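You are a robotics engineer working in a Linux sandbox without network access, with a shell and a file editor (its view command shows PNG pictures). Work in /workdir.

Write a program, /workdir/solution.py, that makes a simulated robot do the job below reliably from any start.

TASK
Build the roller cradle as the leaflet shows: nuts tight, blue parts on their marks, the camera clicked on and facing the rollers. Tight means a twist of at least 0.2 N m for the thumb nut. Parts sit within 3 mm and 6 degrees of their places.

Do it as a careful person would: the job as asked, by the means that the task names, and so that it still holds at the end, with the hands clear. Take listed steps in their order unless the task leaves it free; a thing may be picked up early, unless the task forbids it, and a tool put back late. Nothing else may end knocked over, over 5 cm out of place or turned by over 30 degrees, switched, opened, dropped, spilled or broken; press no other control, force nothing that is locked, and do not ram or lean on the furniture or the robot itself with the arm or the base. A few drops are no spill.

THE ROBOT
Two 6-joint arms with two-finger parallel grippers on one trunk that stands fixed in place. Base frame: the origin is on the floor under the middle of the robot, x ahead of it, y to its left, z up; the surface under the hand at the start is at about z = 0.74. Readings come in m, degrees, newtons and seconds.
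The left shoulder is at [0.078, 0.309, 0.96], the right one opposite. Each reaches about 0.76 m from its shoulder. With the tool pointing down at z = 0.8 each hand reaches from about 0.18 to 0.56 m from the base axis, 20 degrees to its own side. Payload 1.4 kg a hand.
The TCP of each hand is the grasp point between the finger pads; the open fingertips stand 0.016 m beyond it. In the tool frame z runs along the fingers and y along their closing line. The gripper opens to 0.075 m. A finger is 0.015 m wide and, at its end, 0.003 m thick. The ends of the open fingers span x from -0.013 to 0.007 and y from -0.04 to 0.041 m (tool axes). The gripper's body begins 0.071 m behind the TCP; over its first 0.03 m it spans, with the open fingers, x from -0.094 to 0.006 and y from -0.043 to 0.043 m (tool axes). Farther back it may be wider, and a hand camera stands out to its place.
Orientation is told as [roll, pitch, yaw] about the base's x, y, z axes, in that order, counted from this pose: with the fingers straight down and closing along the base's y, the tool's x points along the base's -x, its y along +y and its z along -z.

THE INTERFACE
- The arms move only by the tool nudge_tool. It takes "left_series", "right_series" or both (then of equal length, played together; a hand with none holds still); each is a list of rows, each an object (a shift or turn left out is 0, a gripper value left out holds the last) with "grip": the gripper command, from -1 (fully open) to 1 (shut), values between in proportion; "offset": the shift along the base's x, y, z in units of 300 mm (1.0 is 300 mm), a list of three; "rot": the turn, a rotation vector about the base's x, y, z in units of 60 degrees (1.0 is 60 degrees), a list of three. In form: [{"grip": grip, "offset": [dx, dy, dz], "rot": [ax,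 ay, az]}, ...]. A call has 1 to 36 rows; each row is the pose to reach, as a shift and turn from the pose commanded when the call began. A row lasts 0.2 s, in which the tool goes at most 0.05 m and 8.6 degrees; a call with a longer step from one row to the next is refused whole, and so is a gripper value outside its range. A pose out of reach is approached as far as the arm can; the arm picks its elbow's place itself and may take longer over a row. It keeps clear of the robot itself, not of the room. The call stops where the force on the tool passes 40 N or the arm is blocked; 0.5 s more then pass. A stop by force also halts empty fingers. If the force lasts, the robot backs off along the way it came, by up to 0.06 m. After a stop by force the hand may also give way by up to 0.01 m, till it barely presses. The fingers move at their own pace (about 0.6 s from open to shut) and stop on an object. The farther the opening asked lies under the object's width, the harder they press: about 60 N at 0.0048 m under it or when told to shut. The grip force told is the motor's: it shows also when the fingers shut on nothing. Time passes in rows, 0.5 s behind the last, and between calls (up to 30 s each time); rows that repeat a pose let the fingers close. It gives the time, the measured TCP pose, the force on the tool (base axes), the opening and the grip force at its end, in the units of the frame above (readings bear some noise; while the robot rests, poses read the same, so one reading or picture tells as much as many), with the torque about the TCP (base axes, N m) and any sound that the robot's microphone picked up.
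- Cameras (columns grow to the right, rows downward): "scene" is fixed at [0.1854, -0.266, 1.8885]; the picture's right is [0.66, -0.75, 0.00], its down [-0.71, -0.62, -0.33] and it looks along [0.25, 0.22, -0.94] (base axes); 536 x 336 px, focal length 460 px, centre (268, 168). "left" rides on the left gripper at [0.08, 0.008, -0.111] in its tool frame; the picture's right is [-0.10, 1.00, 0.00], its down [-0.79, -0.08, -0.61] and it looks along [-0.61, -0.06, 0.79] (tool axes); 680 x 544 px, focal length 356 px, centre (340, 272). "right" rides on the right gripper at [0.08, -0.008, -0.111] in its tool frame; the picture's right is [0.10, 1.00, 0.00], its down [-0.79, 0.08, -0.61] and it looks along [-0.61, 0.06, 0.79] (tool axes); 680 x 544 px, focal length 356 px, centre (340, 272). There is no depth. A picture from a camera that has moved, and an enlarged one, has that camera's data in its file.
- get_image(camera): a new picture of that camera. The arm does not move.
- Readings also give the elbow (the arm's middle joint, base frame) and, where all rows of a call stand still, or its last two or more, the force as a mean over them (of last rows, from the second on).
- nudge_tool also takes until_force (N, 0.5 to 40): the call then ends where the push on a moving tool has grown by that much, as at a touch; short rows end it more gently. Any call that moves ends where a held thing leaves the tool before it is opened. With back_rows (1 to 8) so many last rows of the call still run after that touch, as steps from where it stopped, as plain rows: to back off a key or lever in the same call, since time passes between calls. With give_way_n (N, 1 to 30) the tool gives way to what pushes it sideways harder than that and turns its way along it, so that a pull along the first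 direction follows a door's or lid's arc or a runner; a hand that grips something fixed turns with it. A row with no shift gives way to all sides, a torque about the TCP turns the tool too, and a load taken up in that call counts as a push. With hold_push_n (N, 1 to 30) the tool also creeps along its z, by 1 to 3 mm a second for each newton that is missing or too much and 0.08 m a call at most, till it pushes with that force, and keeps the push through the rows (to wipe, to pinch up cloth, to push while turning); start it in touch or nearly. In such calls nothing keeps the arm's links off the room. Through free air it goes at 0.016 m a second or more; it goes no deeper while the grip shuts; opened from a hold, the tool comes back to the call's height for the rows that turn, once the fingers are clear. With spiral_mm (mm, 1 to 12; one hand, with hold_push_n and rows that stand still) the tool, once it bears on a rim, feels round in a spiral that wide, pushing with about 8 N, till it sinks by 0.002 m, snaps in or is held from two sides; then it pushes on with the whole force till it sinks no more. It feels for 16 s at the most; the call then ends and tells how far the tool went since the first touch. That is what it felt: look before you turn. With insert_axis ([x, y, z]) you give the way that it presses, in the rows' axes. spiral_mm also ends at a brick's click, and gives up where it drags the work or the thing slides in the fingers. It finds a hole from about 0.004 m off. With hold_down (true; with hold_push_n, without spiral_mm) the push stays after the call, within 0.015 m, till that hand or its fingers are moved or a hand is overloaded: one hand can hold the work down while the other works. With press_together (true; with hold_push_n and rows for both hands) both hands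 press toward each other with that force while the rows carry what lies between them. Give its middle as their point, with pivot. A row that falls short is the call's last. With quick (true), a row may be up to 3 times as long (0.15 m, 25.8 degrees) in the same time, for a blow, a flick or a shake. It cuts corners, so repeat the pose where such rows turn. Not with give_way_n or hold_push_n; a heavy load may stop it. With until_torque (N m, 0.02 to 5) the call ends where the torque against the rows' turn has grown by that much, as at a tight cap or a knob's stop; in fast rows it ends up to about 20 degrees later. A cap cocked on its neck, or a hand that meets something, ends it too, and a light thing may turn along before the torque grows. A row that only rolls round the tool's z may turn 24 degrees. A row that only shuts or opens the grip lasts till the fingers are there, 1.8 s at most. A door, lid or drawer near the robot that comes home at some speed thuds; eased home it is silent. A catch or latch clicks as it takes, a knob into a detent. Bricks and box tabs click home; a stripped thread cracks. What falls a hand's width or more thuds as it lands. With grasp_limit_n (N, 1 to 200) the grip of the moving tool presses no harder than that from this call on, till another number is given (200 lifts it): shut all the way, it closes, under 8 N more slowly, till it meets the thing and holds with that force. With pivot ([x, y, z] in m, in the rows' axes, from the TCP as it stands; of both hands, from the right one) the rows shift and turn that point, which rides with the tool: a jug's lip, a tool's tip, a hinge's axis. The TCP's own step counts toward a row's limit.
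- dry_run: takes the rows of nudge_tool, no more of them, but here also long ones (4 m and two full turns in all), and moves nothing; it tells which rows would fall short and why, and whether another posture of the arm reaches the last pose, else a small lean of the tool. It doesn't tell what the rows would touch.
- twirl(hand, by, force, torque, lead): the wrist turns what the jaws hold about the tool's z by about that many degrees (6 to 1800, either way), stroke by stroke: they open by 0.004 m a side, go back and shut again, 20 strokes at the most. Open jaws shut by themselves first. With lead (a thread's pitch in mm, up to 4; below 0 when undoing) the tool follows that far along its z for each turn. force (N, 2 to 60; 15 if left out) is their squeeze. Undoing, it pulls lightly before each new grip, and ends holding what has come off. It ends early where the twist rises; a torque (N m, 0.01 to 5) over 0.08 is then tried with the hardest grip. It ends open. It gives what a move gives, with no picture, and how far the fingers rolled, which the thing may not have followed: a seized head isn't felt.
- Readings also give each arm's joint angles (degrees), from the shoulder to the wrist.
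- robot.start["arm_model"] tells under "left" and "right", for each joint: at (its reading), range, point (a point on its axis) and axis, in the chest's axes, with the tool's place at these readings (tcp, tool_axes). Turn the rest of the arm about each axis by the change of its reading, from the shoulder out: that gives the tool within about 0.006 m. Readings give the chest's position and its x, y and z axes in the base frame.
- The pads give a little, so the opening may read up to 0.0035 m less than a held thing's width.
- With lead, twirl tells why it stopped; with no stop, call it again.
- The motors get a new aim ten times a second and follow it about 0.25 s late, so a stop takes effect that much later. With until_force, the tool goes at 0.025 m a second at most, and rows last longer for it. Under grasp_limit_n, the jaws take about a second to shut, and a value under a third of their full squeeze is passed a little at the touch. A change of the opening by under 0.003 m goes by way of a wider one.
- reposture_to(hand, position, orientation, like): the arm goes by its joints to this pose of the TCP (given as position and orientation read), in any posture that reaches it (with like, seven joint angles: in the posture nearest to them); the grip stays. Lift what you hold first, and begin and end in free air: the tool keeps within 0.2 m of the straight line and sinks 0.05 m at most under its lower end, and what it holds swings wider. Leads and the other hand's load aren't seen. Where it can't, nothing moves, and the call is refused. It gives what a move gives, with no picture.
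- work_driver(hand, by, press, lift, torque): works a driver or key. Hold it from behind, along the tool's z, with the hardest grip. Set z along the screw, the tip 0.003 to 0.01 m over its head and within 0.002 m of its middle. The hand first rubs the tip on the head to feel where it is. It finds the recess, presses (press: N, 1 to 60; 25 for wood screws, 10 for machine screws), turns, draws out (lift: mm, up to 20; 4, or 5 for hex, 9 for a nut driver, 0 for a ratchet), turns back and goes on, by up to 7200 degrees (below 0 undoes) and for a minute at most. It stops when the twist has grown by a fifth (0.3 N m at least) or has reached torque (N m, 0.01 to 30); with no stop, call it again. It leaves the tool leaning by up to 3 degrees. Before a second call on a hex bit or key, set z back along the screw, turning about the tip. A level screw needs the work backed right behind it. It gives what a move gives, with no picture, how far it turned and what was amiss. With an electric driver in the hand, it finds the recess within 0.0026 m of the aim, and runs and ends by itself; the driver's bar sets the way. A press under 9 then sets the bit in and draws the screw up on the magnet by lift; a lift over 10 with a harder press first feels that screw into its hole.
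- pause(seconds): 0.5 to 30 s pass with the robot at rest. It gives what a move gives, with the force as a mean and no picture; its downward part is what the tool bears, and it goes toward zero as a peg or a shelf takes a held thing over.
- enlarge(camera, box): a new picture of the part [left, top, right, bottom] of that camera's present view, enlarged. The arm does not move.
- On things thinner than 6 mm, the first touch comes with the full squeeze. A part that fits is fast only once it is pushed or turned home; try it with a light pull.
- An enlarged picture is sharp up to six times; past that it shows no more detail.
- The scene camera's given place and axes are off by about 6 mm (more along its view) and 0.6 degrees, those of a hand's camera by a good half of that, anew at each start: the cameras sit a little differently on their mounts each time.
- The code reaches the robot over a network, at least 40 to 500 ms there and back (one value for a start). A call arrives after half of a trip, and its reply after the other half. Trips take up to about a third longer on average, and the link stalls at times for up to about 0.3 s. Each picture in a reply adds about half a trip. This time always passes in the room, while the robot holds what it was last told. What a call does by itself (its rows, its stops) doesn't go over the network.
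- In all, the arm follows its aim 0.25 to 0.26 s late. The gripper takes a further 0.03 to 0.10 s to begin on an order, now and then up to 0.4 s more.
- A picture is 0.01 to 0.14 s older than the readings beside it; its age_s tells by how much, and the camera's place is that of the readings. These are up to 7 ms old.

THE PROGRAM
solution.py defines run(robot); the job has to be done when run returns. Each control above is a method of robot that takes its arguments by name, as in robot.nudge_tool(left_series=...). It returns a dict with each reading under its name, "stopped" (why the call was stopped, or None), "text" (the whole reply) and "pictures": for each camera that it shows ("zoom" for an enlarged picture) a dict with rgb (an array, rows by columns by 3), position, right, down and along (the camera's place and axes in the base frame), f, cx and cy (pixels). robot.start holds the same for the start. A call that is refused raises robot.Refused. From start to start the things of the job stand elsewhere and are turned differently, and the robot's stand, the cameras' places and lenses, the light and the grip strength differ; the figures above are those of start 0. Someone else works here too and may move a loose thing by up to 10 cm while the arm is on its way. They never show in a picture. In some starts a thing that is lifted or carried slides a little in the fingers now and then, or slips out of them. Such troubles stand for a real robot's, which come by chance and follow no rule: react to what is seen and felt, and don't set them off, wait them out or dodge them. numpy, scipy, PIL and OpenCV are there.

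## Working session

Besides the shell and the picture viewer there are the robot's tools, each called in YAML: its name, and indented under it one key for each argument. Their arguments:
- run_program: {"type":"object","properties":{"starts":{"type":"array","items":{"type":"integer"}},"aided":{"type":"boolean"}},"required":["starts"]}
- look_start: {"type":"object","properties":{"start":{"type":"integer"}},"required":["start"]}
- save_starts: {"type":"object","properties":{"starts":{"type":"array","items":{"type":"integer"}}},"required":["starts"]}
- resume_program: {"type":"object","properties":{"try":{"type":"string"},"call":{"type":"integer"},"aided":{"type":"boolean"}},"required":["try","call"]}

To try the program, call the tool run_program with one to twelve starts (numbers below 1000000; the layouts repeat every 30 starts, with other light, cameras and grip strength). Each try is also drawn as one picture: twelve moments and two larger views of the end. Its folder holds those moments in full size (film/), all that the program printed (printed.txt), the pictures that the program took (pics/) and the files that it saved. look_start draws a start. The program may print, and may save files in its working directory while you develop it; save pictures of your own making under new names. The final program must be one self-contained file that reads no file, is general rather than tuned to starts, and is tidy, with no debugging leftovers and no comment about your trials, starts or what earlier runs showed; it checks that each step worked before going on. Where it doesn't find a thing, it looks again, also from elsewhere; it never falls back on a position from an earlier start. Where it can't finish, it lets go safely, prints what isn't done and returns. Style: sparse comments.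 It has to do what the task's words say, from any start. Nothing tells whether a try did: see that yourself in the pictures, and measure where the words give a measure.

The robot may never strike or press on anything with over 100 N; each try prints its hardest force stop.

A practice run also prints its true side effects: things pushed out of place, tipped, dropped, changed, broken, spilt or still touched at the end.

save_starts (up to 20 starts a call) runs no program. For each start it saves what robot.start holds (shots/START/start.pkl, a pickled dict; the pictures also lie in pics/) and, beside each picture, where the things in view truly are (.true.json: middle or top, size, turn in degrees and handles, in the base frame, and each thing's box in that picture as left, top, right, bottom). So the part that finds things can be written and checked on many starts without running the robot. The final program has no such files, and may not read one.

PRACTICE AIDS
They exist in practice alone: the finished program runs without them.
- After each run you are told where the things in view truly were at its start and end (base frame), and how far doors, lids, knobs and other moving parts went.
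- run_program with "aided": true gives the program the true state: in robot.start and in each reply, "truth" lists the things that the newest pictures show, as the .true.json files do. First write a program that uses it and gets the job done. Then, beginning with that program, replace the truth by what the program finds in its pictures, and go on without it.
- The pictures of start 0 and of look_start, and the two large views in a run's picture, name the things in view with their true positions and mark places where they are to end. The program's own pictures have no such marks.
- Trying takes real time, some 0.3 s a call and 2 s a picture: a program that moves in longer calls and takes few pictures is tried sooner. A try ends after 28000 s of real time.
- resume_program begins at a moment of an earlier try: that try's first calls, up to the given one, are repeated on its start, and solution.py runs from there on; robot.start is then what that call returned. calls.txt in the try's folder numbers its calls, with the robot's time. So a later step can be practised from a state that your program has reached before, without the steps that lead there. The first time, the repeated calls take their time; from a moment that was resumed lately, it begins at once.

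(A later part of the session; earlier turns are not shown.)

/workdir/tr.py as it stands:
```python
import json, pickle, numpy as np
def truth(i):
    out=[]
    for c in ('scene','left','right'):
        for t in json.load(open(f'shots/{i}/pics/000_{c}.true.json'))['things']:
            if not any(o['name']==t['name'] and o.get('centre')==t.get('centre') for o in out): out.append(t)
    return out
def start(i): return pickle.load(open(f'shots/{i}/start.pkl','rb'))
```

```bash
cd /workdir && cat src/h_find.py src/l_eyes.py
```

```text
# ---------------------------------------------------------------- finding things

CELL = 2.5 * MM
GRID = np.stack(np.meshgrid(np.arange(0.1, 1.0, CELL), np.arange(-0.8, 0.8, CELL), TABLE_Z, indexing='ij'), -1)[:, :, 0]
FLAT = np.array([1, 1, 0])


def cell_of(points):
    index = np.clip(np.round((np.asarray(points)[..., :2] - GRID[0, 0, :2]) / CELL), 0, np.array(GRID.shape[:2]) - 1).astype(int)
    return index[..., 0], index[..., 1]


def loose_freedom(shape, T, doubt, level=True):
    turn = min(doubt * MM / shape.radius / DEG, 12)
    upright = (0.7, 0.4) if level else (min(doubt, 5), min(turn, 6))
    return freedom(apply(T, shape.centre), np.array([doubt, doubt, upright[0]]), np.array([upright[1], upright[1], turn]))


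def colour_match(view, shape, T, blockers):
    """How well the picture has the thing's materials, and how much of the thing is in sight."""
    points, colours = shape.skin_in_sight(T, view.T[:3, 3])
    points = apply(T, points)
    seen = view.shows(points)
    for other, place in blockers:
        seen[seen] = ~other.hides(place, view.T[:3, 3], points[seen])
    if seen.sum() < 5:
        return 0.0, 0.0
    found = likeness(sample(view.colours[..., :3], view.project(points[seen])), sample(view.colours[..., 3:], view.project(points[seen])))
    match = found[np.arange(seen.sum()), colours[seen]]
    main = colours[seen] == shape.solids[0].colour
    return float(min(match.mean(), match[main].mean() if main.any() else 1)), float(seen.mean())


def bare_at(view, thing):
    points = apply(thing.T, thing.shape.skin[0])
    return (sample(view.colours[..., WOOD], view.project(points)) * view.shows(points)).mean() > 0.8


def likeness(*layers):
    """Bare metal mirrors the table and the plate."""
    colours = np.concatenate(layers, -1)
    colours[..., METAL] = np.maximum(colours[..., METAL], 0.75 * (1 - colours[..., BLUE] - colours[..., RED]) - 0.3 * colours[..., BLACK])
    return colours


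class World:
    """What is known of the table and the things on it."""

    def __init__(self):
        self.things = []
        self.bare = np.zeros(GRID.shape[:2], np.uint8)
        self.table = np.ones(GRID.shape[:2], np.uint8)
        self.unchecked = np.ones(GRID.shape[:2], np.float32)

    def all(self, kind):
        return [t for t in self.things if t.kind is kind]

    def lacking(self, kinds):
        return [k for k in kinds if len(self.all(k)) < k.count]

    def bodies(self, *but):
        return [t.body for t in self.things if t not in but]

    def floor(self, point):
        under = np.array([point[0], point[1], TABLE_Z + 6 * MM])
        raised = any(t.shape.solids[0].distance(apply(inv(t.T), under)) < 0 for t in self.all(PLATE) + self.all(BOARD))
        return PLATE_TOP if raised else TABLE_Z

    def settled(self, thing):
        """The thing's pose, put flat on its floor if it lies loose and level."""
        kind, centre = thing.kind, thing.centre
        if thing.built or not thing.level or kind is PLATE:
            return thing.T
        floor = self.floor(centre) if kind.pinches else TABLE_Z
        if kind is ROLLER and any(RACK.shape.outer.distance(apply(inv(t.T), centre)) < 0.004 for t in self.all(RACK)):
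            floor += SLOTS[0][2, 3] - ROLLER.rests[0][2, 3]
        twins = thing.T @ kind.twins
        rest = max(kind.rests, key=lambda r: (twins[:, 2, :3] @ r[2, :3]).max())
        twin = twins[np.argmax(twins[:, 2, :3] @ rest[2, :3])]
        return kind.nearest_twin(standing(*centre[:2], floor, heading((twin @ inv(rest))[:, 0])) @ rest, thing.T)

    def note_table(self, view):
        wood = (sample(view.colours[..., WOOD], view.project(GRID)) > 0.5) & view.shows(GRID)
        self.bare |= cv2.morphologyEx(wood.astype(np.uint8), cv2.MORPH_OPEN, np.ones((3, 3)))
        labels = cv2.connectedComponents(cv2.morphologyEx(self.bare, cv2.MORPH_OPEN, np.ones((15, 15))))[1]
        middle = (np.abs(GRID[..., :2] - (0.55, 0)) < (0.2, 0.45)).all(-1)
        wide = np.isin(labels, labels[middle & (labels > 0)])
        if wide.any():
            self.table = cv2.fillConvexPoly(np.zeros_like(self.bare), cv2.convexHull(cv2.findNonZero(wide.astype(np.uint8))), 1)


def paint(image, view, shape, T, margin, value):
    for solid in shape.solids:
        corners = apply(T, solid.corners + margin * np.sign(solid.corners - solid.centre))
        if ((corners - view.T[:3, 3]) @ view.T[:3, 2]).min() > 0.005:
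            cv2.fillConvexPoly(image, cv2.convexHull(view.project(corners).astype(np.int32)), value)


class Finder:
    """Searches one picture for things that the world still lacks."""
    SIZE, SLIDE = 120, 22
    GOOD, FAIR = 0.72, 0.55

    def __init__(self, world, view, robot):
        self.world, self.view, self.robot = world, view, robot
        self.unexplained = np.ones(view.rgb.shape[:2], np.float32)
        world.note_table(view)
        for body in robot + world.bodies(*world.all(BOARD)):
            self.explain(*body)

    def explain(self, shape, T):
        paint(self.unexplained, self.view, shape, T, 2 * MM, 0)

    def blobs(self, colour, size, height):
        """How much each place of the table stands out as an unexplained patch of this material."""
        grid = GRID + EZ * height
        patch = sample(self.view.colours[..., colour] * self.unexplained, self.view.project(grid)) * self.view.shows(grid)
        inner, outer = (cv2.blur(patch, (int(k * size / CELL) | 1,) * 2) for k in (1, 5))
        behind = cell_of(self.view.at_height(self.view.project(grid), TABLE_Z))
        return cv2.blur(inner - outer, (5, 5)) * self.world.table * (self.world.table[behind] if colour == METAL else 1)

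    def guesses(self, kind, rests, seed, yaws=None):
        """The likeliest poses near the seed, by sliding each look of the thing over the picture."""
        reach = max(kind.shape.radius, 0.035) * 2.1
        view = self.view.cut(seed, reach, self.SIZE)
        maps = np.concatenate([1 / (1 + (edge_maps(view.tones) / 1.5) ** 2), likeness(view.colours).transpose(2, 0, 1)])
        maps = np.pad(maps, [(0, 0)] + [(self.SLIDE, self.SLIDE)] * 2)
        windows = np.lib.stride_tricks.sliding_window_view(maps, (2 * self.SLIDE + 1,) * 2, (1, 2))
        pixel, floor, found = view.project(seed), self.world.floor(seed), []

        def vote(layers, uv):
            u, v = np.clip(np.round(uv), 0, self.SIZE - 1).astype(int).T
            return windows[layers, v, u].mean(0)

        for rest in rests:
            height = floor + apply(rest, kind.shape.centre)[2]
            place = view.at_height(pixel, height)
            for yaw in np.arange(0, 360 / kind.repeats(rest) - 1, 10 if reach < 0.15 else 6) * DEG if yaws is None else yaws:
                T = standing(*place[:2], floor, yaw) @ rest
                points, tangents, skin, colours = kind.look((view.T[:3, 3] - place) @ T[:3, :3])
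                uv = view.project(apply(T, points))
                along = view.project(apply(T, points + tangents * MM)) - uv
                layers = np.round(np.arctan2(along[:, 0], -along[:, 1]) / math.pi * 8).astype(int) % 8
                score = vote(layers, uv) * vote(8 + colours, view.project(apply(T, skin)))
                v, u = np.unravel_index(score.argmax(), score.shape)
                middle = view.at_height(pixel + (u - self.SLIDE, v - self.SLIDE), height)
                found.append((float(score[v, u]), shifted(T, middle - place), rest, yaw))
        return sorted(found, key=lambda f: -f[0])

    def judge(self, kind, T):
        view, shape = self.view, kind.shape
        middle, low = apply(T, shape.centre), apply(T, shape.corners)[:, 2].min()
        if kind.pinches:
            T = shifted(T, view.at_height(view.project(middle), middle[2] - low + self.world.floor(middle)) - middle)
        blockers = self.robot + [t.body for t in self.world.things if t.kind not in (PLATE, BOARD)]
        fit = Fit(view, [(shape, T)], [(loose_freedom(shape, T, 0.05 * shape.radius / MM), [0])], blockers)
        T = (fit.search(4, 300) if shape.radius > 0.07 else fit).refine((5, 3, 2, 2)).poses()[0]
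        if kind is RAIL:
            T = self.slid(T)
        match, share = colour_match(view, shape, T, blockers)
        inside = apply(T, shape.skin[0])
        clash = any((s.distance(apply(inv(P), inside)) < -2 * MM).mean() > 0.1 for s, P in self.world.bodies())
        if clash or share < 0.55 or not self.world.table[cell_of(apply(T, shape.centre))]:
            return Thing(kind, T, score=0)
        return Thing(kind, T, score=fit.support[0] * ramp(match, 0.3, 0.72) - min(1.5 * self.leftover(kind, T), 0.2))

    def slid(self, T):
        """The rail's pose, moved along its length to where most of it is."""
        steps = np.arange(-350, 351)
        line = apply(T, RAIL.shape.centre + np.outer(steps, EX) * MM) + EZ * 10 * MM
        metal = sample(self.view.colours[..., METAL] * self.unexplained, self.view.project(line))
        sums = np.convolve(np.where(self.view.shows(line), metal, 0.5), np.ones(311), 'same')
        return T @ pose(EX * steps[sums.argmax()] * MM)

    def leftover(self, kind, T):
        """The share of the thing's surroundings that has its colour and belongs to nothing else."""
        ring = np.zeros(self.unexplained.shape, np.uint8)
        paint(ring, self.view, kind.shape, T, 7 * MM, 1)
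        paint(ring, self.view, kind.shape, T, 2 * MM, 0)
        ring = np.nonzero(ring)
        return float((self.view.colours[..., kind.colour][ring] * self.unexplained[ring]).sum() / (len(ring[0]) + 1))

    def best_near(self, kinds, seed, toppled):
        found = [(f, kind) for kind in kinds for f in self.guesses(kind, kind.rests[1:] if toppled else kind.rests[:1], seed)]
        found.sort(key=lambda f: -f[0][0])
        tried, things = [], []
        for (score, T, rest, yaw), kind in found:
            if len(tried) == 4 or score < max(0.25, 0.75 * found[0][0][0]):
                break
            if not any(rest is r and abs(wrap(yaw - y)) < 25 * DEG for r, y in tried):
                tried.append((rest, yaw))
                T = self.guesses(kind, [rest], apply(T, kind.shape.centre), yaw + np.arange(-3, 4) * 3 * DEG)[0][1]
                things.append(self.judge(kind, T))
        return things

    def take(self, kinds, seed, least):
        things = self.best_near(kinds, seed, False)
        if max((t.score for t in things), default=0) < 0.75:
            for thing in self.best_near(kinds, seed, True):
                thing.score -= 0.05 if thing.kind is NUT else 0.15
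                things.append(thing)
        best = max(things, key=lambda t: t.score, default=None)
        if best and best.score > least:
            self.world.things.append(best)
            if best.kind is not BOARD:
                self.explain(*best.body)
            return best

    def find(self, kinds, size, height=0.025, least=FAIR, patience=5):
        spent = np.ones(GRID.shape[:2], np.float32)
        while patience and self.world.lacking(kinds):
            blobs = self.blobs(kinds[0].colour, size, height) * spent
            i, j = np.unravel_index(blobs.argmax(), blobs.shape)
            if blobs[i, j] < 0.15:
                break
            if not self.take(self.world.lacking(kinds), GRID[i, j] + EZ * height, least):
                cv2.circle(spent, (int(j), int(i)), int(max(size, 0.025) / CELL), 0, -1)
                patience -= 1

    def find_leaflet(self):
        """By the line on which it stands, since its top is often out of the picture."""
        view, world, found = self.view, self.world, []
        paper = (1 - 2 * view.colours[..., WOOD] - 0.4 * view.colours[..., BLACK]) * self.unexplained
        paper = sample(paper, view.project(GRID)) * view.shows(GRID) * world.table
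        for yaw in np.arange(-80, 81, 2) * DEG:
            x, y = np.tensordot(rot(EZ * -yaw)[:2, :2], np.mgrid[-100:101, -100:101] * CELL / MM, 1)
            sheet, before = ((np.abs(x - middle) < 15) & (np.abs(y) < 212) for middle in (15, -15))
            score = cv2.filter2D(paper, -1, (sheet / sheet.sum() - before / before.sum()) / 2)
            found.append((score.max(), standing(*GRID[np.unravel_index(score.argmax(), score.shape)], yaw)))
        score, T = max(found, key=lambda f: f[0])
        if score > 0.65:
            world.things.append(Thing(LEAFLET, T, score=score))
            self.explain(LEAFLET.shape, T)

    def find_furniture(self):
        self.find([PLATE], 0.11, 0.012)
        if self.world.lacking([LEAFLET]):
            self.find_leaflet()
        self.find([BOARD], 0.08, 0.012, 0.4, 2)

    def find_parts(self, least=FAIR):
        world = self.world
        if world.lacking([RACK]):
            self.find([FULL_RACK], 0.05, least=0.45, patience=3)
            for full in world.all(FULL_RACK):
                world.things.remove(full)
                world.things += [Thing(RACK, full.T)] + [Thing(ROLLER, full.T @ slot) for slot in SLOTS]
        else:
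            self.find([ROLLER], 0.015, 0.015, least)
        self.find([SADDLE, STOP, POST], 0.025, 0.04, least, 8)
        self.find([RAIL], 0.02, 0.02, least, 8)
        self.find([CAMERA, NUT], 0.022, 0.03, least, 6)
        self.find([BRACKET], 0.025, 0.02, least, 8)

    def find_on_plate(self, least):
        """Black parts don't stand out there, so it is searched all over."""
        world = self.world
        for plate in world.all(PLATE):
            for x, y in itertools.product(range(-140, 141, 40), (-40, 0, 40)):
                seed = apply(plate.T, np.array([x, y, 26]) * MM)
                if world.lacking([NUT, CAMERA]) and self.view.shows(seed):
                    self.take(world.lacking([NUT, CAMERA]), seed, least)


# ---------------------------------------------------------------- looking

class Eyes:
    """Keeps the world and the arms' calibration in step with the pictures."""

    def __init__(self, robot):
        self.robot, self.world = robot, World()
        self.arms = [Arm(robot, 'left'), Arm(robot, 'right')]
        self.plate, self.surveyed = None, False

    def travel(self, arm, q, opening=None):
        for other in self.arms:
            if other is not arm and q is not arm.home:
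                self.park(other)
        if arm.parked:
            arm.anchor()
        way = plan_way(arm, Relief(self.world.bodies(arm.held)), q, opening)
        arm.glide(np.vstack([arm.eased(a, b) for a, b in zip(way, way[1:])]), opening)

    def park(self, arm):
        if not arm.parked:
            self.travel(arm, arm.home)

    def scene_view(self):
        """The scene camera's picture, pieced together from enlargements."""
        view = View(self.robot.get_image(camera='scene')['pictures']['scene'])
        size = np.array(view.rgb.shape[1::-1])
        k = int(np.clip(math.ceil(1000 * norm(view.T[:3, 3] - (0.5, 0, TABLE_Z)) / view.f), 2, 4))
        tiles, counts = np.unique(view.project(GRID[16:310:7, 30:-50:9]).reshape(-1, 2) * k // size, axis=0, return_counts=True)
        view.rgb = cv2.resize(view.rgb, None, fx=k, fy=k, interpolation=cv2.INTER_CUBIC)
        for tile in tiles[(counts > 8) & (tiles >= 0).all(1) & (tiles < k).all(1)].astype(int):
            left, top, right, bottom = box = np.concatenate([tile * size, (tile + 1) * size])
            sharp = np.asarray(self.robot.enlarge(camera='scene', box=(box / k).tolist())['pictures']['zoom']['rgb'])
            coarse = view.rgb[top:bottom, left:right]
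            coarse[:] = np.minimum(cv2.resize(sharp, size) * coarse.mean((0, 1)) / sharp.mean((0, 1)), 255)
        view.f, view.c = view.f * k, (view.c + 0.5) * k - 0.5
        return view

    def robot_bodies(self, looking=None):
        bodies = [body for arm in self.arms if arm is not looking for body in arm.bodies()]
        if looking:
            bodies += finger_bodies(looking.tool, looking.gap) + [(PALM, looking.tool), (DECK, looking.cal.base)]
        return bodies

    def blockers(self, arm, *but):
        if arm and arm.held:
            arm.held.T = arm.carried
        return self.robot_bodies(arm) + [t.body for t in self.world.things if t not in but and t.kind not in (PLATE, BOARD)]

    def see_fingers(self, arm, view):
        cal, tool = arm.cal, arm.tool
        H = np.eye(cal.x.size)[6 * cal.CAMERA:6 * cal.CAMERA + 6]
        B = -lever(-view.T[:3, 3]) @ np.kron(np.eye(2), tool[:3, :3]) @ cal.doubt(H)
        fit = Fit(view, finger_bodies(tool, arm.gap), [(B, (0, 1)), (freedom(tool[:3, 3], 0.5, 0.3), (0, 1))], [(PALM, tool)])
        if fit.search().refine().support.min() > 0.4:
            cal.learn(H, fit.x[:6], fit.cov[:6, :6])
            view.T = arm.tool @ cal.mount
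        return fit

    def see(self, arm, view, things, least=0.5):
        """Fits the things and the camera's pose together; gives the first one's score, or None if it is hidden."""
        first, blockers = things[0], self.blockers(arm, *things)
        bodies = [(t.shape, self.world.settled(t)) for t in things]
        if colour_match(view, *bodies[0], blockers)[1] < (0.08 if first is self.plate else 0.2):
            return None
        freedoms = [(loose_freedom(*body, t.doubt, t.level), [k]) for k, (t, body) in enumerate(zip(things, bodies)) if t.doubt]
        if arm:
            H = arm.cal.sensitivity(*arm.state)
            freedoms.append((-lever(-arm.tool[:3, 3]) @ arm.cal.doubt(H), range(len(things))))
        fit = best_fit(view, bodies, freedoms, blockers)
        score = fit.support[0] * ramp(colour_match(view, first.shape, fit.poses()[0], blockers)[0], 0.25, 0.6)
        if score > least:
            if arm:
                arm.cal.learn(H, fit.x[-6:], fit.cov[-6:, -6:])
                before, view.T = view.T, arm.tool @ arm.cal.mount
            for thing, T, support in zip(things, fit.poses(), fit.support):
                if thing.doubt and support > least:
                    thing.T = view.T @ inv(before) @ T if arm else T
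        return score

    def see_hold(self, arm, view):
        """Finds how the held thing sits in the fingers."""
        tool, thing, blockers = arm.tool, arm.held, self.blockers(arm, arm.held)
        if not arm.holding:
            raise Trouble(f'the {thing.kind.name} has slipped')
        fits = []
        for slide in (1, 4):
            B = freedom(apply(tool, PAD), np.array([1.5 * slide, 0.6, 1.5 * slide]), np.array([1.2, 3 * slide, 1.2]), tool)
            fits.append(best_fit(view, [(thing.shape, arm.carried)], [(B, [0])], blockers))
            if fits[-1].support[0] > 0.7:
                break
        fit = max(fits, key=lambda f: f.support[0])
        if fit.support[0] < 0.4:
            raise Trouble(f'the {thing.kind.name} is not seen in the fingers')
        arm.hold = inv(tool) @ fit.poses()[0]

    def look(self, arm, point=None, zoom=1):
        view = arm.picture(point, zoom)
        self.see(arm, view, [self.plate] + [t for t in self.world.things if t.built and view.shows(t.centre)])
        if arm.held:
            self.see_hold(arm, view)
        return view

    def review(self, arm, view, things):
        """Corrects these things by the picture, and forgets those that are plainly not there."""
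        for thing in things:
            near = not arm or norm(thing.centre - view.T[:3, 3]) < 0.42
            if near and colour_match(view, *thing.body, self.blockers(arm, thing))[1] > 0.5:
                score = self.see(arm, view, [thing], 0.6 if arm else 0.5) or 0
                if score > 0.6 and arm:
                    thing.doubt, thing.score = min(thing.doubt, 3), max(thing.score, score)
                elif score < 0.4 and thing.kind.pinches and (arm and thing.score < 0.7 or bare_at(view, thing)):
                    self.world.things.remove(thing)

    def scan(self, arm, view):
        """Goes over all that a hand's picture shows."""
        world = self.world
        self.review(arm, view, [t for t in world.things if not t.built and t.kind not in (PLATE, LEAFLET)])
        finder = Finder(world, view, self.robot_bodies(arm))
        finder.find([BOARD], 0.08, 0.012, 0.55, 2)
        finder.find_parts(0.62)
        finder.find_on_plate(0.65)
        world.unchecked *= 1 - sample(finder.unexplained, view.project(GRID)) * view.shows(GRID, 50) * (
            np.linalg.norm(GRID - view.T[:3, 3], axis=-1) < 0.42)

    def look_at(self, point, distance=0.28, roll=0):
        """Brings the nearer hand's camera over the point; gives that arm, or None."""
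        for arm in sorted(self.arms, key=lambda a: norm(point - ARM_BASE[a.side]) + 0.1 * norm(point - a.tool[:3, 3])):
            q = plan_view(arm, Relief(self.world.bodies()), point, distance, roll)
            if q is not None:
                self.travel(arm, q, OPEN)
                return arm

    def scan_at(self, point, distance=0.28):
        arm = self.look_at(point, distance)
        if arm:
            self.scan(arm, self.look(arm))
        self.world.unchecked[np.linalg.norm((GRID - point) * FLAT, axis=-1) < 0.06] = 0

    def calibrate(self, arm):
        for x, distance, roll in ((60, 0.3, 0), (0, 0.26, 70), (110, 0.24, -70), (60, 0.22, 20)):
            point = apply(self.plate.T, -EX * arm.sign * x * MM)
            q = plan_view(arm, Relief(self.world.bodies()), point, distance, roll * arm.sign)
            if q is not None:
                self.travel(arm, q, 0.05)
                view = arm.picture()
                self.see_fingers(arm, view)
                if (self.see(arm, view, [self.plate]) or 0) > 0.5 and self.lettering(view, 1) > 3 * self.lettering(view, -1) + 0.01:
                    self.plate.T = self.plate.T @ PLATE.twins[1]
                if roll == 20:
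                    self.scan(arm, view)

    def lettering(self, view, side):
        """How much print runs along that side of the plate; the names of its marks belong on the -y side."""
        band = apply(self.plate.T, np.array(list(itertools.product(range(-160, 160), side * np.arange(49, 59), [0]))) * MM)
        ink = cv2.morphologyEx(view.tones[..., 2], cv2.MORPH_TOPHAT, np.ones((5, 5)))
        return (sample(ink, view.project(band)) * view.shows(band)).mean()

    def find_plate(self, view):
        world = self.world
        Finder(world, view, self.robot_bodies()).find_furniture()
        Finder(world, view, []).find_furniture()
        for arm in self.arms:
            if world.lacking([PLATE, LEAFLET]):
                self.travel(arm, LOOKOUT * (-arm.sign, 1, 1, 1, 1, 1), OPEN)
                Finder(world, arm.picture(), self.robot_bodies(arm)).find_furniture()
                self.park(arm)
        if world.lacking([PLATE]):
            raise Trouble('the plate is not found')
        self.plate = world.all(PLATE)[0]
        T = PLATE.nearest_twin(self.plate.T, standing(0, 0, 0, -math.pi / 2))
        self.plate.T, self.plate.doubt = standing(*T[:2, 3], PLATE_TOP, heading(T[:, 0])), 0

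    def overview(self):
        for arm in self.arms:
            self.park(arm)
        world, view = self.world, self.scene_view()
        if self.plate is None:
            self.find_plate(view)
        for thing in [t for t in world.things if t.kind.pinches and not t.built and bare_at(view, t)]:
            world.things.remove(thing)
        finder = Finder(world, view, self.robot_bodies())
        finder.find_parts()
        known = Finder(world, view, []).unexplained
        world.unchecked = cv2.erode(np.where(view.shows(GRID), sample(known * (1 - view.colours[..., WOOD]), view.project(GRID)), 1), None)

    def search(self, kinds):
        """Looks closely at what is only roughly known and, while one of these kinds lacks, at what is not yet seen."""
        world, tried = self.world, []
        reach = np.min([np.linalg.norm((GRID - base) * FLAT, axis=-1) for base in ARM_BASE.values()], axis=0)
        likely = (reach < 0.77) & (GRID[..., 0] > 0.19) & (np.abs(GRID[..., 1]) < 0.62)
        for _ in range(24):
            hand = max(self.arms, key=lambda a: norm(a.q - a.home)).tool[:3, 3]
            rough = [t for t in world.things if t.doubt > 3 and t.kind is not LEAFLET and t not in tried]
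            unseen = world.unchecked * likely * (0.3 + world.table) * (Relief(world.bodies()).under(GRID, 4) < PLATE_TOP + MM)
            unseen = cv2.GaussianBlur(unseen, (0, 0), 12)
            if rough:
                tried.append(min(rough, key=lambda t: norm(t.centre - hand)))
                self.scan_at(np.mean([t.centre for t in rough if norm(t.centre - tried[-1].centre) < 0.17], axis=0))
            elif world.lacking(kinds) and unseen.max() > 0.02:
                self.scan_at(GRID[np.unravel_index(unseen.argmax(), unseen.shape)])
            else:
                return

    def survey(self):
        self.overview()
        for arm in self.arms:
            self.calibrate(arm)
        self.surveyed = True
        self.search(PARTS)
```

```bash
cd /workdir && cat src/f_cal.py src/d_parts.py && cat t13.py lib.py && ls runs | tail -30
```

```text
# ---------------------------------------------------------------- where a hand truly is

UNITS = np.array([MM] * 3 + [DEG] * 3)


def joint_axes(side, q):
    T, joints = forward(side, q)
    swung = rot(EZ * q[0])
    wrist_yaw = -swung @ rot(EY * q[1:4].sum()) @ EX
    axes = np.array([EZ, swung[:, 1], swung[:, 1], swung[:, 1], wrist_yaw, T[:3, 2]])
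    return T, np.vstack([ARM_BASE[side], joints, joints[3]]), axes


def jacobian(side, q):
    T, places, axes = joint_axes(side, q)
    return np.vstack([np.cross(axes, T[:3, 3] - places).T, axes.T])


def gravity_torques(side, q):
    T, places, axes = joint_axes(side, q)
    centres = np.array([places[1:3].mean(0), places[2:4].mean(0), places[3], places[4], places[4] + 0.07 * T[:3, 2]])
    weights = np.array([10, 10, 5, 4, 8]) * (np.arange(6)[:, None] <= (1, 2, 2, 3, 5))
    return (np.cross(weights @ centres - weights.sum(1)[:, None] * places, -EZ) * axes).sum(1)


def lever(arm):
    """Takes a shift and turn at one point to those of a point that lies `arm` from it."""
    return np.block([[np.eye(3), -cross_matrix(arm)], [np.zeros((3, 3)), np.eye(3)]])


class Calibration:
    """Kalman filter for what lies between an arm's readings and its true pose, fed by the hand's camera."""
    ZERO, SAG, PLAY, WINDUP, BASE, CAMERA, LOCAL = range(7)
    SPREAD = np.array([np.array([0.5, 1.2, 1.2, 2.2, 1.2, 1]) * DEG, np.array([0, 0.08, 0.1, 0.7, 0.9, 0]) * DEG,
                       np.array([0.1, 0.03, 0.03, 0.03, 0.04, 0.04]) * DEG, [0.3, 0.06, 0.06, 0.06, 0.1, 0.1],
                       [7, 7, 2, 0.7, 1.2, 0.7] * UNITS, [3.5, 3.5, 4.5, 0.4, 0.4, 0.4] * UNITS,
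                       [0.6, 0.6, 0.6, 0.12, 0.12, 0.12] * UNITS])

    def __init__(self, side, mount):
        self.side, self.told_mount = side, mount
        self.x = np.zeros((7, 6))
        self.P = np.diag(self.SPREAD.ravel() ** 2)

    @property
    def mount(self):
        return moved(self.told_mount, self.x[self.CAMERA])

    @property
    def base(self):
        return shifted(turned(np.eye(4), self.x[self.BASE, 3:], ARM_BASE[self.side]), self.x[self.BASE, :3])

    def factors(self, q, play, lag):
        return np.array([np.ones(6), gravity_torques(self.side, q), play + np.zeros(6), lag + np.zeros(6)])

    def tool(self, q, play=0.0, lag=0.0):
        true_q = q + (self.x[:4] * self.factors(q, play, lag)).sum(0)
        return moved(self.base @ forward(self.side, true_q)[0], self.x[self.LOCAL])

    def joints(self, T):
        """The readings at which the tool truly has pose T."""
        true_q = inverse(self.side, inv(self.base) @ moved(T, -self.x[self.LOCAL]))[0]
        q = true_q - self.x[self.ZERO]
        return q - self.x[self.SAG] * gravity_torques(self.side, q)

    def room(self, T):
        """Joint readings, roughly, and their distance from the limits, for many poses at once."""
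        q, room = inverse(self.side, inv(self.base) @ T)
        q = q - self.x[self.ZERO]
        return q, np.minimum(np.minimum(q - LIMITS[:, 0], LIMITS[:, 1] - q).min(-1), room + 3 * DEG)

    def sensitivity(self, q, play, lag):
        """How the camera's pose, taken at the TCP, follows the unknowns."""
        T, J = self.tool(q, play, lag), jacobian(self.side, q + self.x[self.ZERO])
        mount = lever(-T[:3, :3] @ self.mount[:3, 3]) @ np.kron(np.eye(2), T[:3, :3])
        return np.hstack([J * f for f in self.factors(q, play, lag)]
                         + [lever(T[:3, 3] - ARM_BASE[self.side]), mount, np.eye(6)])

    def forget(self, share):
        keep = np.ones(self.x.shape)
        keep[self.LOCAL] = 1 - share
        self.x *= keep
        self.P = self.P * np.outer(keep, keep) + np.diag(((1 - keep ** 2) * self.SPREAD ** 2).ravel())

    def doubt(self, H):
        return np.linalg.cholesky(H @ self.P @ H.T)

    def learn(self, H, x, cov):
        """Takes over what a fit found, given in units of the doubt."""
        gain = np.linalg.solve(self.doubt(H), H @ self.P).T
        self.x = self.x + (gain @ x).reshape(self.x.shape)
        self.P = self.P - gain @ (np.eye(len(x)) - cov) @ gain.T


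SIGNS = list(itertools.product((-1, 1), repeat=2))
PLATE_TOP = TABLE_Z + 12 * MM


def plate_shape():
    solids = [soft_box((-171.9, 171.9), (-64.87, 64.87), (-12, -0.1), 1.8, BLACK)]
    for a, b in SIGNS:
        solids.append(lathe((a * 108, b * 36.4, 0), 2, [(0, 3.95), (14.5, 3.95), (17.0, 3.05)], METAL))
        solids.append(lathe((a * 82, b * 36.4, 0), 2, [(0, 3.9), (7.2, 3.9), (9.0, 3.05)], METAL))
    solids += [lathe((a * 159.8, 0, 0), 2, [(0, 3.9), (11.0, 3.9), (13.0, 2.5)], METAL) for a in (-1, 1)]
    marks = [([(x + 11.83 * a, 43.81 * b, 0.28) for a, b in ((-1, -1), (1, -1), (1, 1), (-1, 1))], EZ)
             for x in (-138.12, -42.05, 42.05, 138.12)]
    return Shape(solids, lines=marks, step=4)


def bracket_shape():
    holes = [(circle((x, 6, 4.1), 2, 4.42), EZ) for x in (-13, 13)]
    holes += [(circle((x, y, 24), 1, 4.4), n) for x in (-13, 13) for y, n in ((-20, -EY), (-15.9, EY))]
    return Shape([box((-25, 25), (-20, 20), (0, 4.1), METAL), box((-25, 25), (-20, -15.9), (4.1, 40), METAL)], holes)


def nut_shape():
    return Shape([lathe((0, 0, 0), 2, [(39.0, 13.1), (52, 13.1)], BLACK, 28),
                  lathe((0, 0, 0), 2, [(5.4, 6.95), (39.0, 6.95)], METAL),
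                  lathe((0, 0, 0), 2, [(0, 9.4), (3.25, 9.4), (5.4, 6.95)], METAL)])


def rail_shape():
    solids = [box((-155, 155), (a * 3.1, a * 10), (10 + b * 3.1, 10 + b * 10), METAL) for a, b in SIGNS]
    return Shape(solids + [box((-155, 155), (-5, 5), (5, 15), METAL, False)], step=4)


def foot(half, top):
    legs = [prism((-half, half), [(s * 18, 0), (s * 11.7, 0), (s * 10.45, 1.3), (s * 10.45, 19.5), (s * 18, 19.5)], BLUE)
            for s in (-1, 1)]
    return legs + [box((-half, half), (-18, 18), (19.5, top), BLUE)]


def saddle_shape():
    solids = foot(12.5, 27.0) + [box((-12.5, 12.5), (-35, 35), (27.0, 29.4), BLUE)]
    for a in (-1, 1):
        xs = a * 8.5, a * 12.5
        solids.append(box(xs, (-35, 35), (29.4, 45.7), BLUE))
        for lo, hi in ((-35, -26.6), (-19.6, 19.6), (26.6, 35)):
            outline = [(lo, 45.7), (hi, 45.7), (lo, 51.8), (hi, 51.8), (lo + 1.3, 53.8), (hi - 1.3, 53.8)]
            solids.append(prism(xs, outline, BLUE))
    return Shape(solids)


def stop_shape():
    return Shape(foot(11.9, 26.3) + [soft_box((-11.85, 1.8), (-17.85, 17.85), (24, 100), 1.75, BLUE),
                                     lathe((0, 0, 82.1), 0, [(1.8, 15.0), (6.4, 15.0)], METAL, 28)])


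def post_shape():
    tenon = [(a * x, b * y, z) for a, b in SIGNS for x, y, z in ((4.05, 6.05, 88), (4.05, 6.05, 94.4), (2.6, 4.6, 96))]
    return Shape(foot(11.9, 26.3) + [soft_box((-8.9, 8.9), (-8.9, 8.9), (24, 88), 1.35, BLUE), Solid(tenon, METAL)])


def camera_shape():
    return Shape([soft_box((-12.8, 12.8), (-21.75, 21.75), (0, 29.7), 2.9, BLACK),
                  lathe((0, 0, 16.9), 0, [(12.8, 9), (21.9, 9)], METAL)], [(circle((21.9, 0, 16.9), 0, 6.7), EX)])


def roller_shape():
    return Shape([lathe((0, 0, 0), 0, [(-7.5, 16.4), (-6.2, 18), (6.2, 18), (7.5, 16.4)], RED, 32),
                  lathe((0, 0, 0), 0, [(-15.4, 2.7), (15.4, 2.7)], METAL, 12)],
                 [(circle((s * 7.5, 0, 0), 0, 10.7), s * EX) for s in (-1, 1)], step=2)


def rack_shape():
    return Shape([box((-30, 30), (-95.5, 95.5), (0, 7.5), BLACK)]
                 + [box((s * 8.5, s * 12.5), (-94, 94), (7.5, 35.3), BLACK) for s in (-1, 1)], step=4)


def board_shape():
    pegs = [lathe((a * 30, b * 30, 0), 2, [(12, 3.4), (23, 3.4)], PALE, 12) for a, b in SIGNS]
    return Shape([box((-52, 52), (-52, 52), (0, 12), PALE)] + pegs, step=4)


def leaflet_shape():
    return Shape([Solid([(x, y, z) for y in (-212, 212) for x, z in ((0, 0), (4, 0), (149, 258), (152, 256))], METAL)], step=10)


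def finger_shape(s):
    def section(z, back, front, inner, outer):
        return [(x, s * y, z) for x in (back, front) for y in (inner, outer)]

    tip, knee = section(15.2, -6, 6.8, -0.1, 2.3), section(-10.7, -25.5, 7.7, -0.1, 5.8)
    shin, root = section(-35.7, -54, 7.8, 2.8, 15.6), section(-53, -95, 7, 3, 25) + section(-70, -95, 7, 3, 25)
    return Shape([Solid(tip + knee, BLACK, soft=True), Solid(knee + shin, BLACK, soft=True),
                  Solid(shin + root, BLACK, drawn=False)], step=1.5)


FINGERS = {s: finger_shape(s) for s in (-1, 1)}
PALM = Shape([box((-96, 7), (-43, 43), (-110, -62), BLACK)])
# offline planner check on true layouts
from lib import *
import lib
from tr import truth,start
class Rb:
    Refused=KeyError
    def reposture_to(s,**k): raise KeyError()
class Dry(Job):
    def travel(s,arm,q,opening=None):
        for o in s.arms:
            if o is not arm and q is not arm.home: s.park(o)
        plan_way(arm,Relief(s.world.bodies(arm.held)),q,opening); arm.q=arm.aim=q; arm.gap=opening or arm.gap
    def pick(s,thing,c):
        a=c.arm; g=c.start@c.approach; s.out.append(thing.kind.name.split()[-1][:2]+a.side[0].upper()+'%d'%c.cost)
        s.travel(a,a.above(g,clearance(thing,g)+.025),c.opening); a.joints(g)
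        a.held,a.hold,a.width=thing,inv(c.grasp),c.width; a.gap=c.width; a.q=a.aim=a.above(g,.032 if thing.kind is RAIL else .04)
    def set_down(s,a,T=None):
        st=Stance([a],a.held.kind,T,Relief(s.world.bodies(a.held)),grasps=a.grasps); T,tool,o=st.chosen(0,0); s.out[-1]+='>'
        s.travel(a,a.above(tool,.025)); t=a.held; t.T=T; a.held=None; a.gap=o; a.q=a.aim=a.above(tool,clearance(t,tool)+.02)
    def seat(s,a,p):
        t=a.held; end,tool,o=target_stance([a],p,p.goal(s.plate),Relief(s.world.bodies(t)),a.grasps).chosen(0,0)
        s.travel(a,a.above(tool,p.entries[0]+.015)); t.T=end; a.held=None; a.gap=o; a.q=a.aim=a.above(tool,clearance(t,tool)+.02)
        if t.kind is not NUT: p.fill(t)
    def screw(s,nut,seat):
        a,g,seat,span=plan_strokes(s.arms,Relief(s.world.bodies(nut)),seat); s.out[-1]+='@%d'%(span/DEG); s.travel(a,a.above(seat@g,.027),WIDE_GRIP)
    def accept(s,a,t,p): p.fill(t)
def world(i):
    r=Rb(); r.start=start(i); job=Dry(r); w=job.world; job.out=[]
    v=View(r.start['pictures']['scene']); v.rgb=cv2.resize(v.rgb,None,fx=2,fy=2); v.f*=2; v.c=(v.c+.5)*2-.5
    for b in (job.robot_bodies(),[]):
        f=Finder(w,v,b); f.find([PLATE],.11,.012,.2); f.find([LEAFLET],.2,.11,.2); f.find([BOARD],.08,.012,.3,2)
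    w.bare[:]=1
    R=[]
    for t in truth(i):
        k=NAMES[t['name']]; T=standing(0,0,0,t['yaw']*DEG+(k is CAMERA)*math.pi)
        if k is NUT and t['tilt']>20: T=T@k.rests[1 if t['tilt']<150 else 2]
        T=shifted(T,np.array(t['centre'])-apply(T,k.shape.centre)); w.things.append(Thing(k,T))
        if k is ROLLER: R.append(T)
    if len(R)==4: w.things.append(Thing(RACK,pose(np.mean([T[:3,3] for T in R],0)-EZ*.03,R[0][:3,:3])))
    if not w.all(PLATE): w.things.append(Thing(PLATE,standing(.4,0,PLATE_TOP,-math.pi/2))); job.out.append('(no plate)')
    pl=job.plate=w.all(PLATE)[0]; pl.T=PLATE.nearest_twin(pl.T,standing(0,0,0,-math.pi/2)); pl.T=standing(*pl.T[:2,3],PLATE_TOP,heading(pl.T[:,0]))
    for a in job.arms: a.q=a.aim=a.home
    return job
def dry(job,stop=False):
    w=job.world
    for step in job.steps:
        for k,p in enumerate(step):
            c=[t for t in w.all(p.kind) if not t.built]
            try:
                for n in range(8):
                    if c and not p.thing: job.advance(step[k:])
                if c and not p.thing: raise Trouble('loop')
            except Trouble as e:
                if stop: return step[k:]
                t=job.choose(step[k:]); job.out.append('X(%s %s)'%(e,np.round(t.centre[:2],2))); w.things.remove(t)
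                for a in job.arms: a.held=None; a.q=a.aim=a.home
            if not p.thing: t=Thing(p.kind,p.goal(job.plate)); w.things.append(t); p.fill(t)
if __name__=='__main__':
  for i in [int(a) for a in sys.argv[1:]] or range(30):
    job=world(i); t0=time.time(); dry(job); pl=job.plate
    print(i,np.round(pl.T[:2,3],2),'%d %.0fs'%(heading(pl.T[:,0])/DEG,time.time()-t0),' '.join(job.out),flush=True)
import glob, pickle, json, os, sys, time
for _f in sorted(glob.glob('/workdir/src/*.py')):
    exec(compile(open(_f).read(), _f, 'exec'), globals())
np.set_printoptions(precision=4, suppress=True, linewidth=200)
def loadpic(png):
    d=json.load(open(png[:-4]+'.json')); d['rgb']=cv2.imread(png)[...,::-1].copy(); return d
def save(n,rgb): cv2.imwrite('/workdir/v/'+n+'.png', np.clip(rgb,0,255).astype(np.uint8)[...,::-1] if rgb.ndim==3 else np.clip(rgb,0,255).astype(np.uint8))
def ortho(v,T,xr,yr,s):
    """rectified picture of the xy plane of T; mm ranges; s px/mm"""
    xs=(xr[0]+(np.arange(int((xr[1]-xr[0])*s))+.5)/s)*MM; ys=(yr[1]-(np.arange(int((yr[1]-yr[0])*s))+.5)/s)*MM
    X,Y=np.meshgrid(xs,ys); uv=v.project(apply(T,np.stack([X,Y,0*X],-1))).astype(np.float32)
    return cv2.remap(v.rgb,uv[...,0],uv[...,1],cv2.INTER_CUBIC)
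def grid(im,xr,yr,s,step=10):
    im=im.copy()
    for x in range(int(math.ceil(xr[0]/step))*step,int(xr[1])+1,step):
        for y in range(int(math.ceil(yr[0]/step))*step,int(yr[1])+1,step):
            cv2.drawMarker(im,(int((x-xr[0])*s),int((yr[1]-y)*s)),(0,255,0),0,5,1)
        cv2.putText(im,str(x),(int((x-xr[0])*s)-10,10),0,.35,(0,255,255))
    for y in range(int(math.ceil(yr[0]/step))*step,int(yr[1])+1,step):
        cv2.putText(im,str(y),(0,int((yr[1]-y)*s)+3),0,.35,(0,255,255))
    return im
def draw(fit,sc=1,gain=1.3,crop=None):
    im=cv2.resize((fit.view.rgb*float(gain)).clip(0,255).astype(np.uint8),None,fx=sc,fy=sc,interpolation=cv2.INTER_CUBIC)
    if not hasattr(fit,'body'): fit.choose_edges()
    if len(fit.body):
        uv,_,_=fit.linearise(); tr=fit.last[3] if hasattr(fit,'last') and len(fit.last[3])==len(uv) else np.ones(len(uv))
        for p,t in zip(uv,tr):
            x,y=((p+.5)*sc).astype(int)
            if 0<=y<im.shape[0] and 0<=x<im.shape[1]: im[y:y+1+(sc>1.5),x:x+1+(sc>1.5)]=(0,255,0) if t>.5 else (255,0,255)
        if crop is not None and (fit.body==crop).any():
            u=uv[fit.body==crop]*sc; a=np.maximum(u.min(0)-25,0).astype(int); b=(u.max(0)+25).astype(int); im=im[a[1]:b[1],a[0]:b[0]]
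    return im
def tile(ims,cols,size=None):
    if size: ims=[cv2.resize(i,None,fx=min(size[0]/i.shape[1],size[1]/i.shape[0]),fy=min(size[0]/i.shape[1],size[1]/i.shape[0]),interpolation=cv2.INTER_AREA) for i in ims]
    h=max(i.shape[0] for i in ims); w=max(i.shape[1] for i in ims)
    M=np.zeros(((len(ims)+cols-1)//cols*h,cols*w,3),np.uint8)
    for k,i in enumerate(ims): M[k//cols*h:k//cols*h+i.shape[0],k%cols*w:k%cols*w+i.shape[1]]=i
    return M
def mosaic(i):
    v=View.__new__(View); v.__dict__=pickle.load(open(glob.glob(f'/workdir/runs/*_start{i}/mosaic.pkl')[0],'rb')); return v
def overlay(v,things,sc=1,text=True):
    im=cv2.resize(v.rgb,None,fx=sc,fy=sc,interpolation=cv2.INTER_AREA).copy()
    for t in things:
        i,_=t.shape.facing(t.T,v.T[:3,3]); p=apply(t.T,t.shape.points[i]+unit(t.shape.n1[i]+t.shape.n2[i])*1e-4); p=p[~t.shape.hides(t.T,v.T[:3,3],p)&v.shows(p,2)]
        u=((v.project(p)+.5)*sc).astype(int); im[u[:,1],u[:,0]]=(0,255,0)
        if text and len(u): cv2.putText(im,'%s %.2f'%(t.kind.name[:9],t.score),tuple(u.max(0).tolist()),0,.4,(0,255,255))
    return im
NAMES={'cradle bracket':BRACKET,'cradle rail':RAIL,'roller saddle':SADDLE,'roller':ROLLER,'end stop':STOP,'camera post':POST,'thumb nut':NUT,'camera':CAMERA}
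def compare(w,i):
    from tr import truth
    out=[]
    for t in truth(i%30):
        k=NAMES[t['name']]; c=[x for x in w.all(k) if norm(x.centre-t['centre'])<.03]
        if not c: out.append('MISS %s %s'%(k.name,t['centre'])); continue
        x=min(c,key=lambda x:norm(x.centre-t['centre'])); R=standing(0,0,0,t['yaw']*DEG+(k is CAMERA)*math.pi); a=norm(difference(k.nearest_twin(x.T,R),R)[3:])/DEG
        if a>12 and t['tilt']<20: out.append('YAW %s %d'%(k.name,a))
    return out
MOUNT={'left':pose([0.0805,0.0079,-0.1107],rot([-0.4967,-0.5463,1.6015])),'right':pose([0.0805,-0.0079,-0.1107],rot([-0.5339,-0.483,1.4154]))}
class Replay:
    """feeds saved scene pictures to Eyes.scene_view"""
    def __init__(s,run,k=0):
        fs=sorted(glob.glob('/workdir/runs/%s/pics/*.png'%run),key=lambda f:int(os.path.basename(f).split('_')[0])); i=[j for j,f in enumerate(fs) if 'scene' in f and '000_' not in f][k]; s.fs=iter(fs[i:])
    def get_image(s,camera): return {'pictures':{'scene':loadpic(next(s.fs))}}
    def enlarge(s,camera,box): return {'pictures':{'zoom':loadpic(next(s.fs))}}
def scene(run,k=0):
    e=Eyes.__new__(Eyes); e.robot=Replay(run,k); return e.scene_view()
011_start5
012_start5
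013_start5
014_start5
015_start31
015_start35
015_start36
015_start38
016_start38
017_start38
018_start35
019_start35
020_start35
021_start35
022_start35
023_start35
024_start120
024_start121
024_start123
024_start124
024_start126
024_start130
024_start132
024_start136
024_start140
024_start144
024_start147
024_start149
025_start121
026_start121
```

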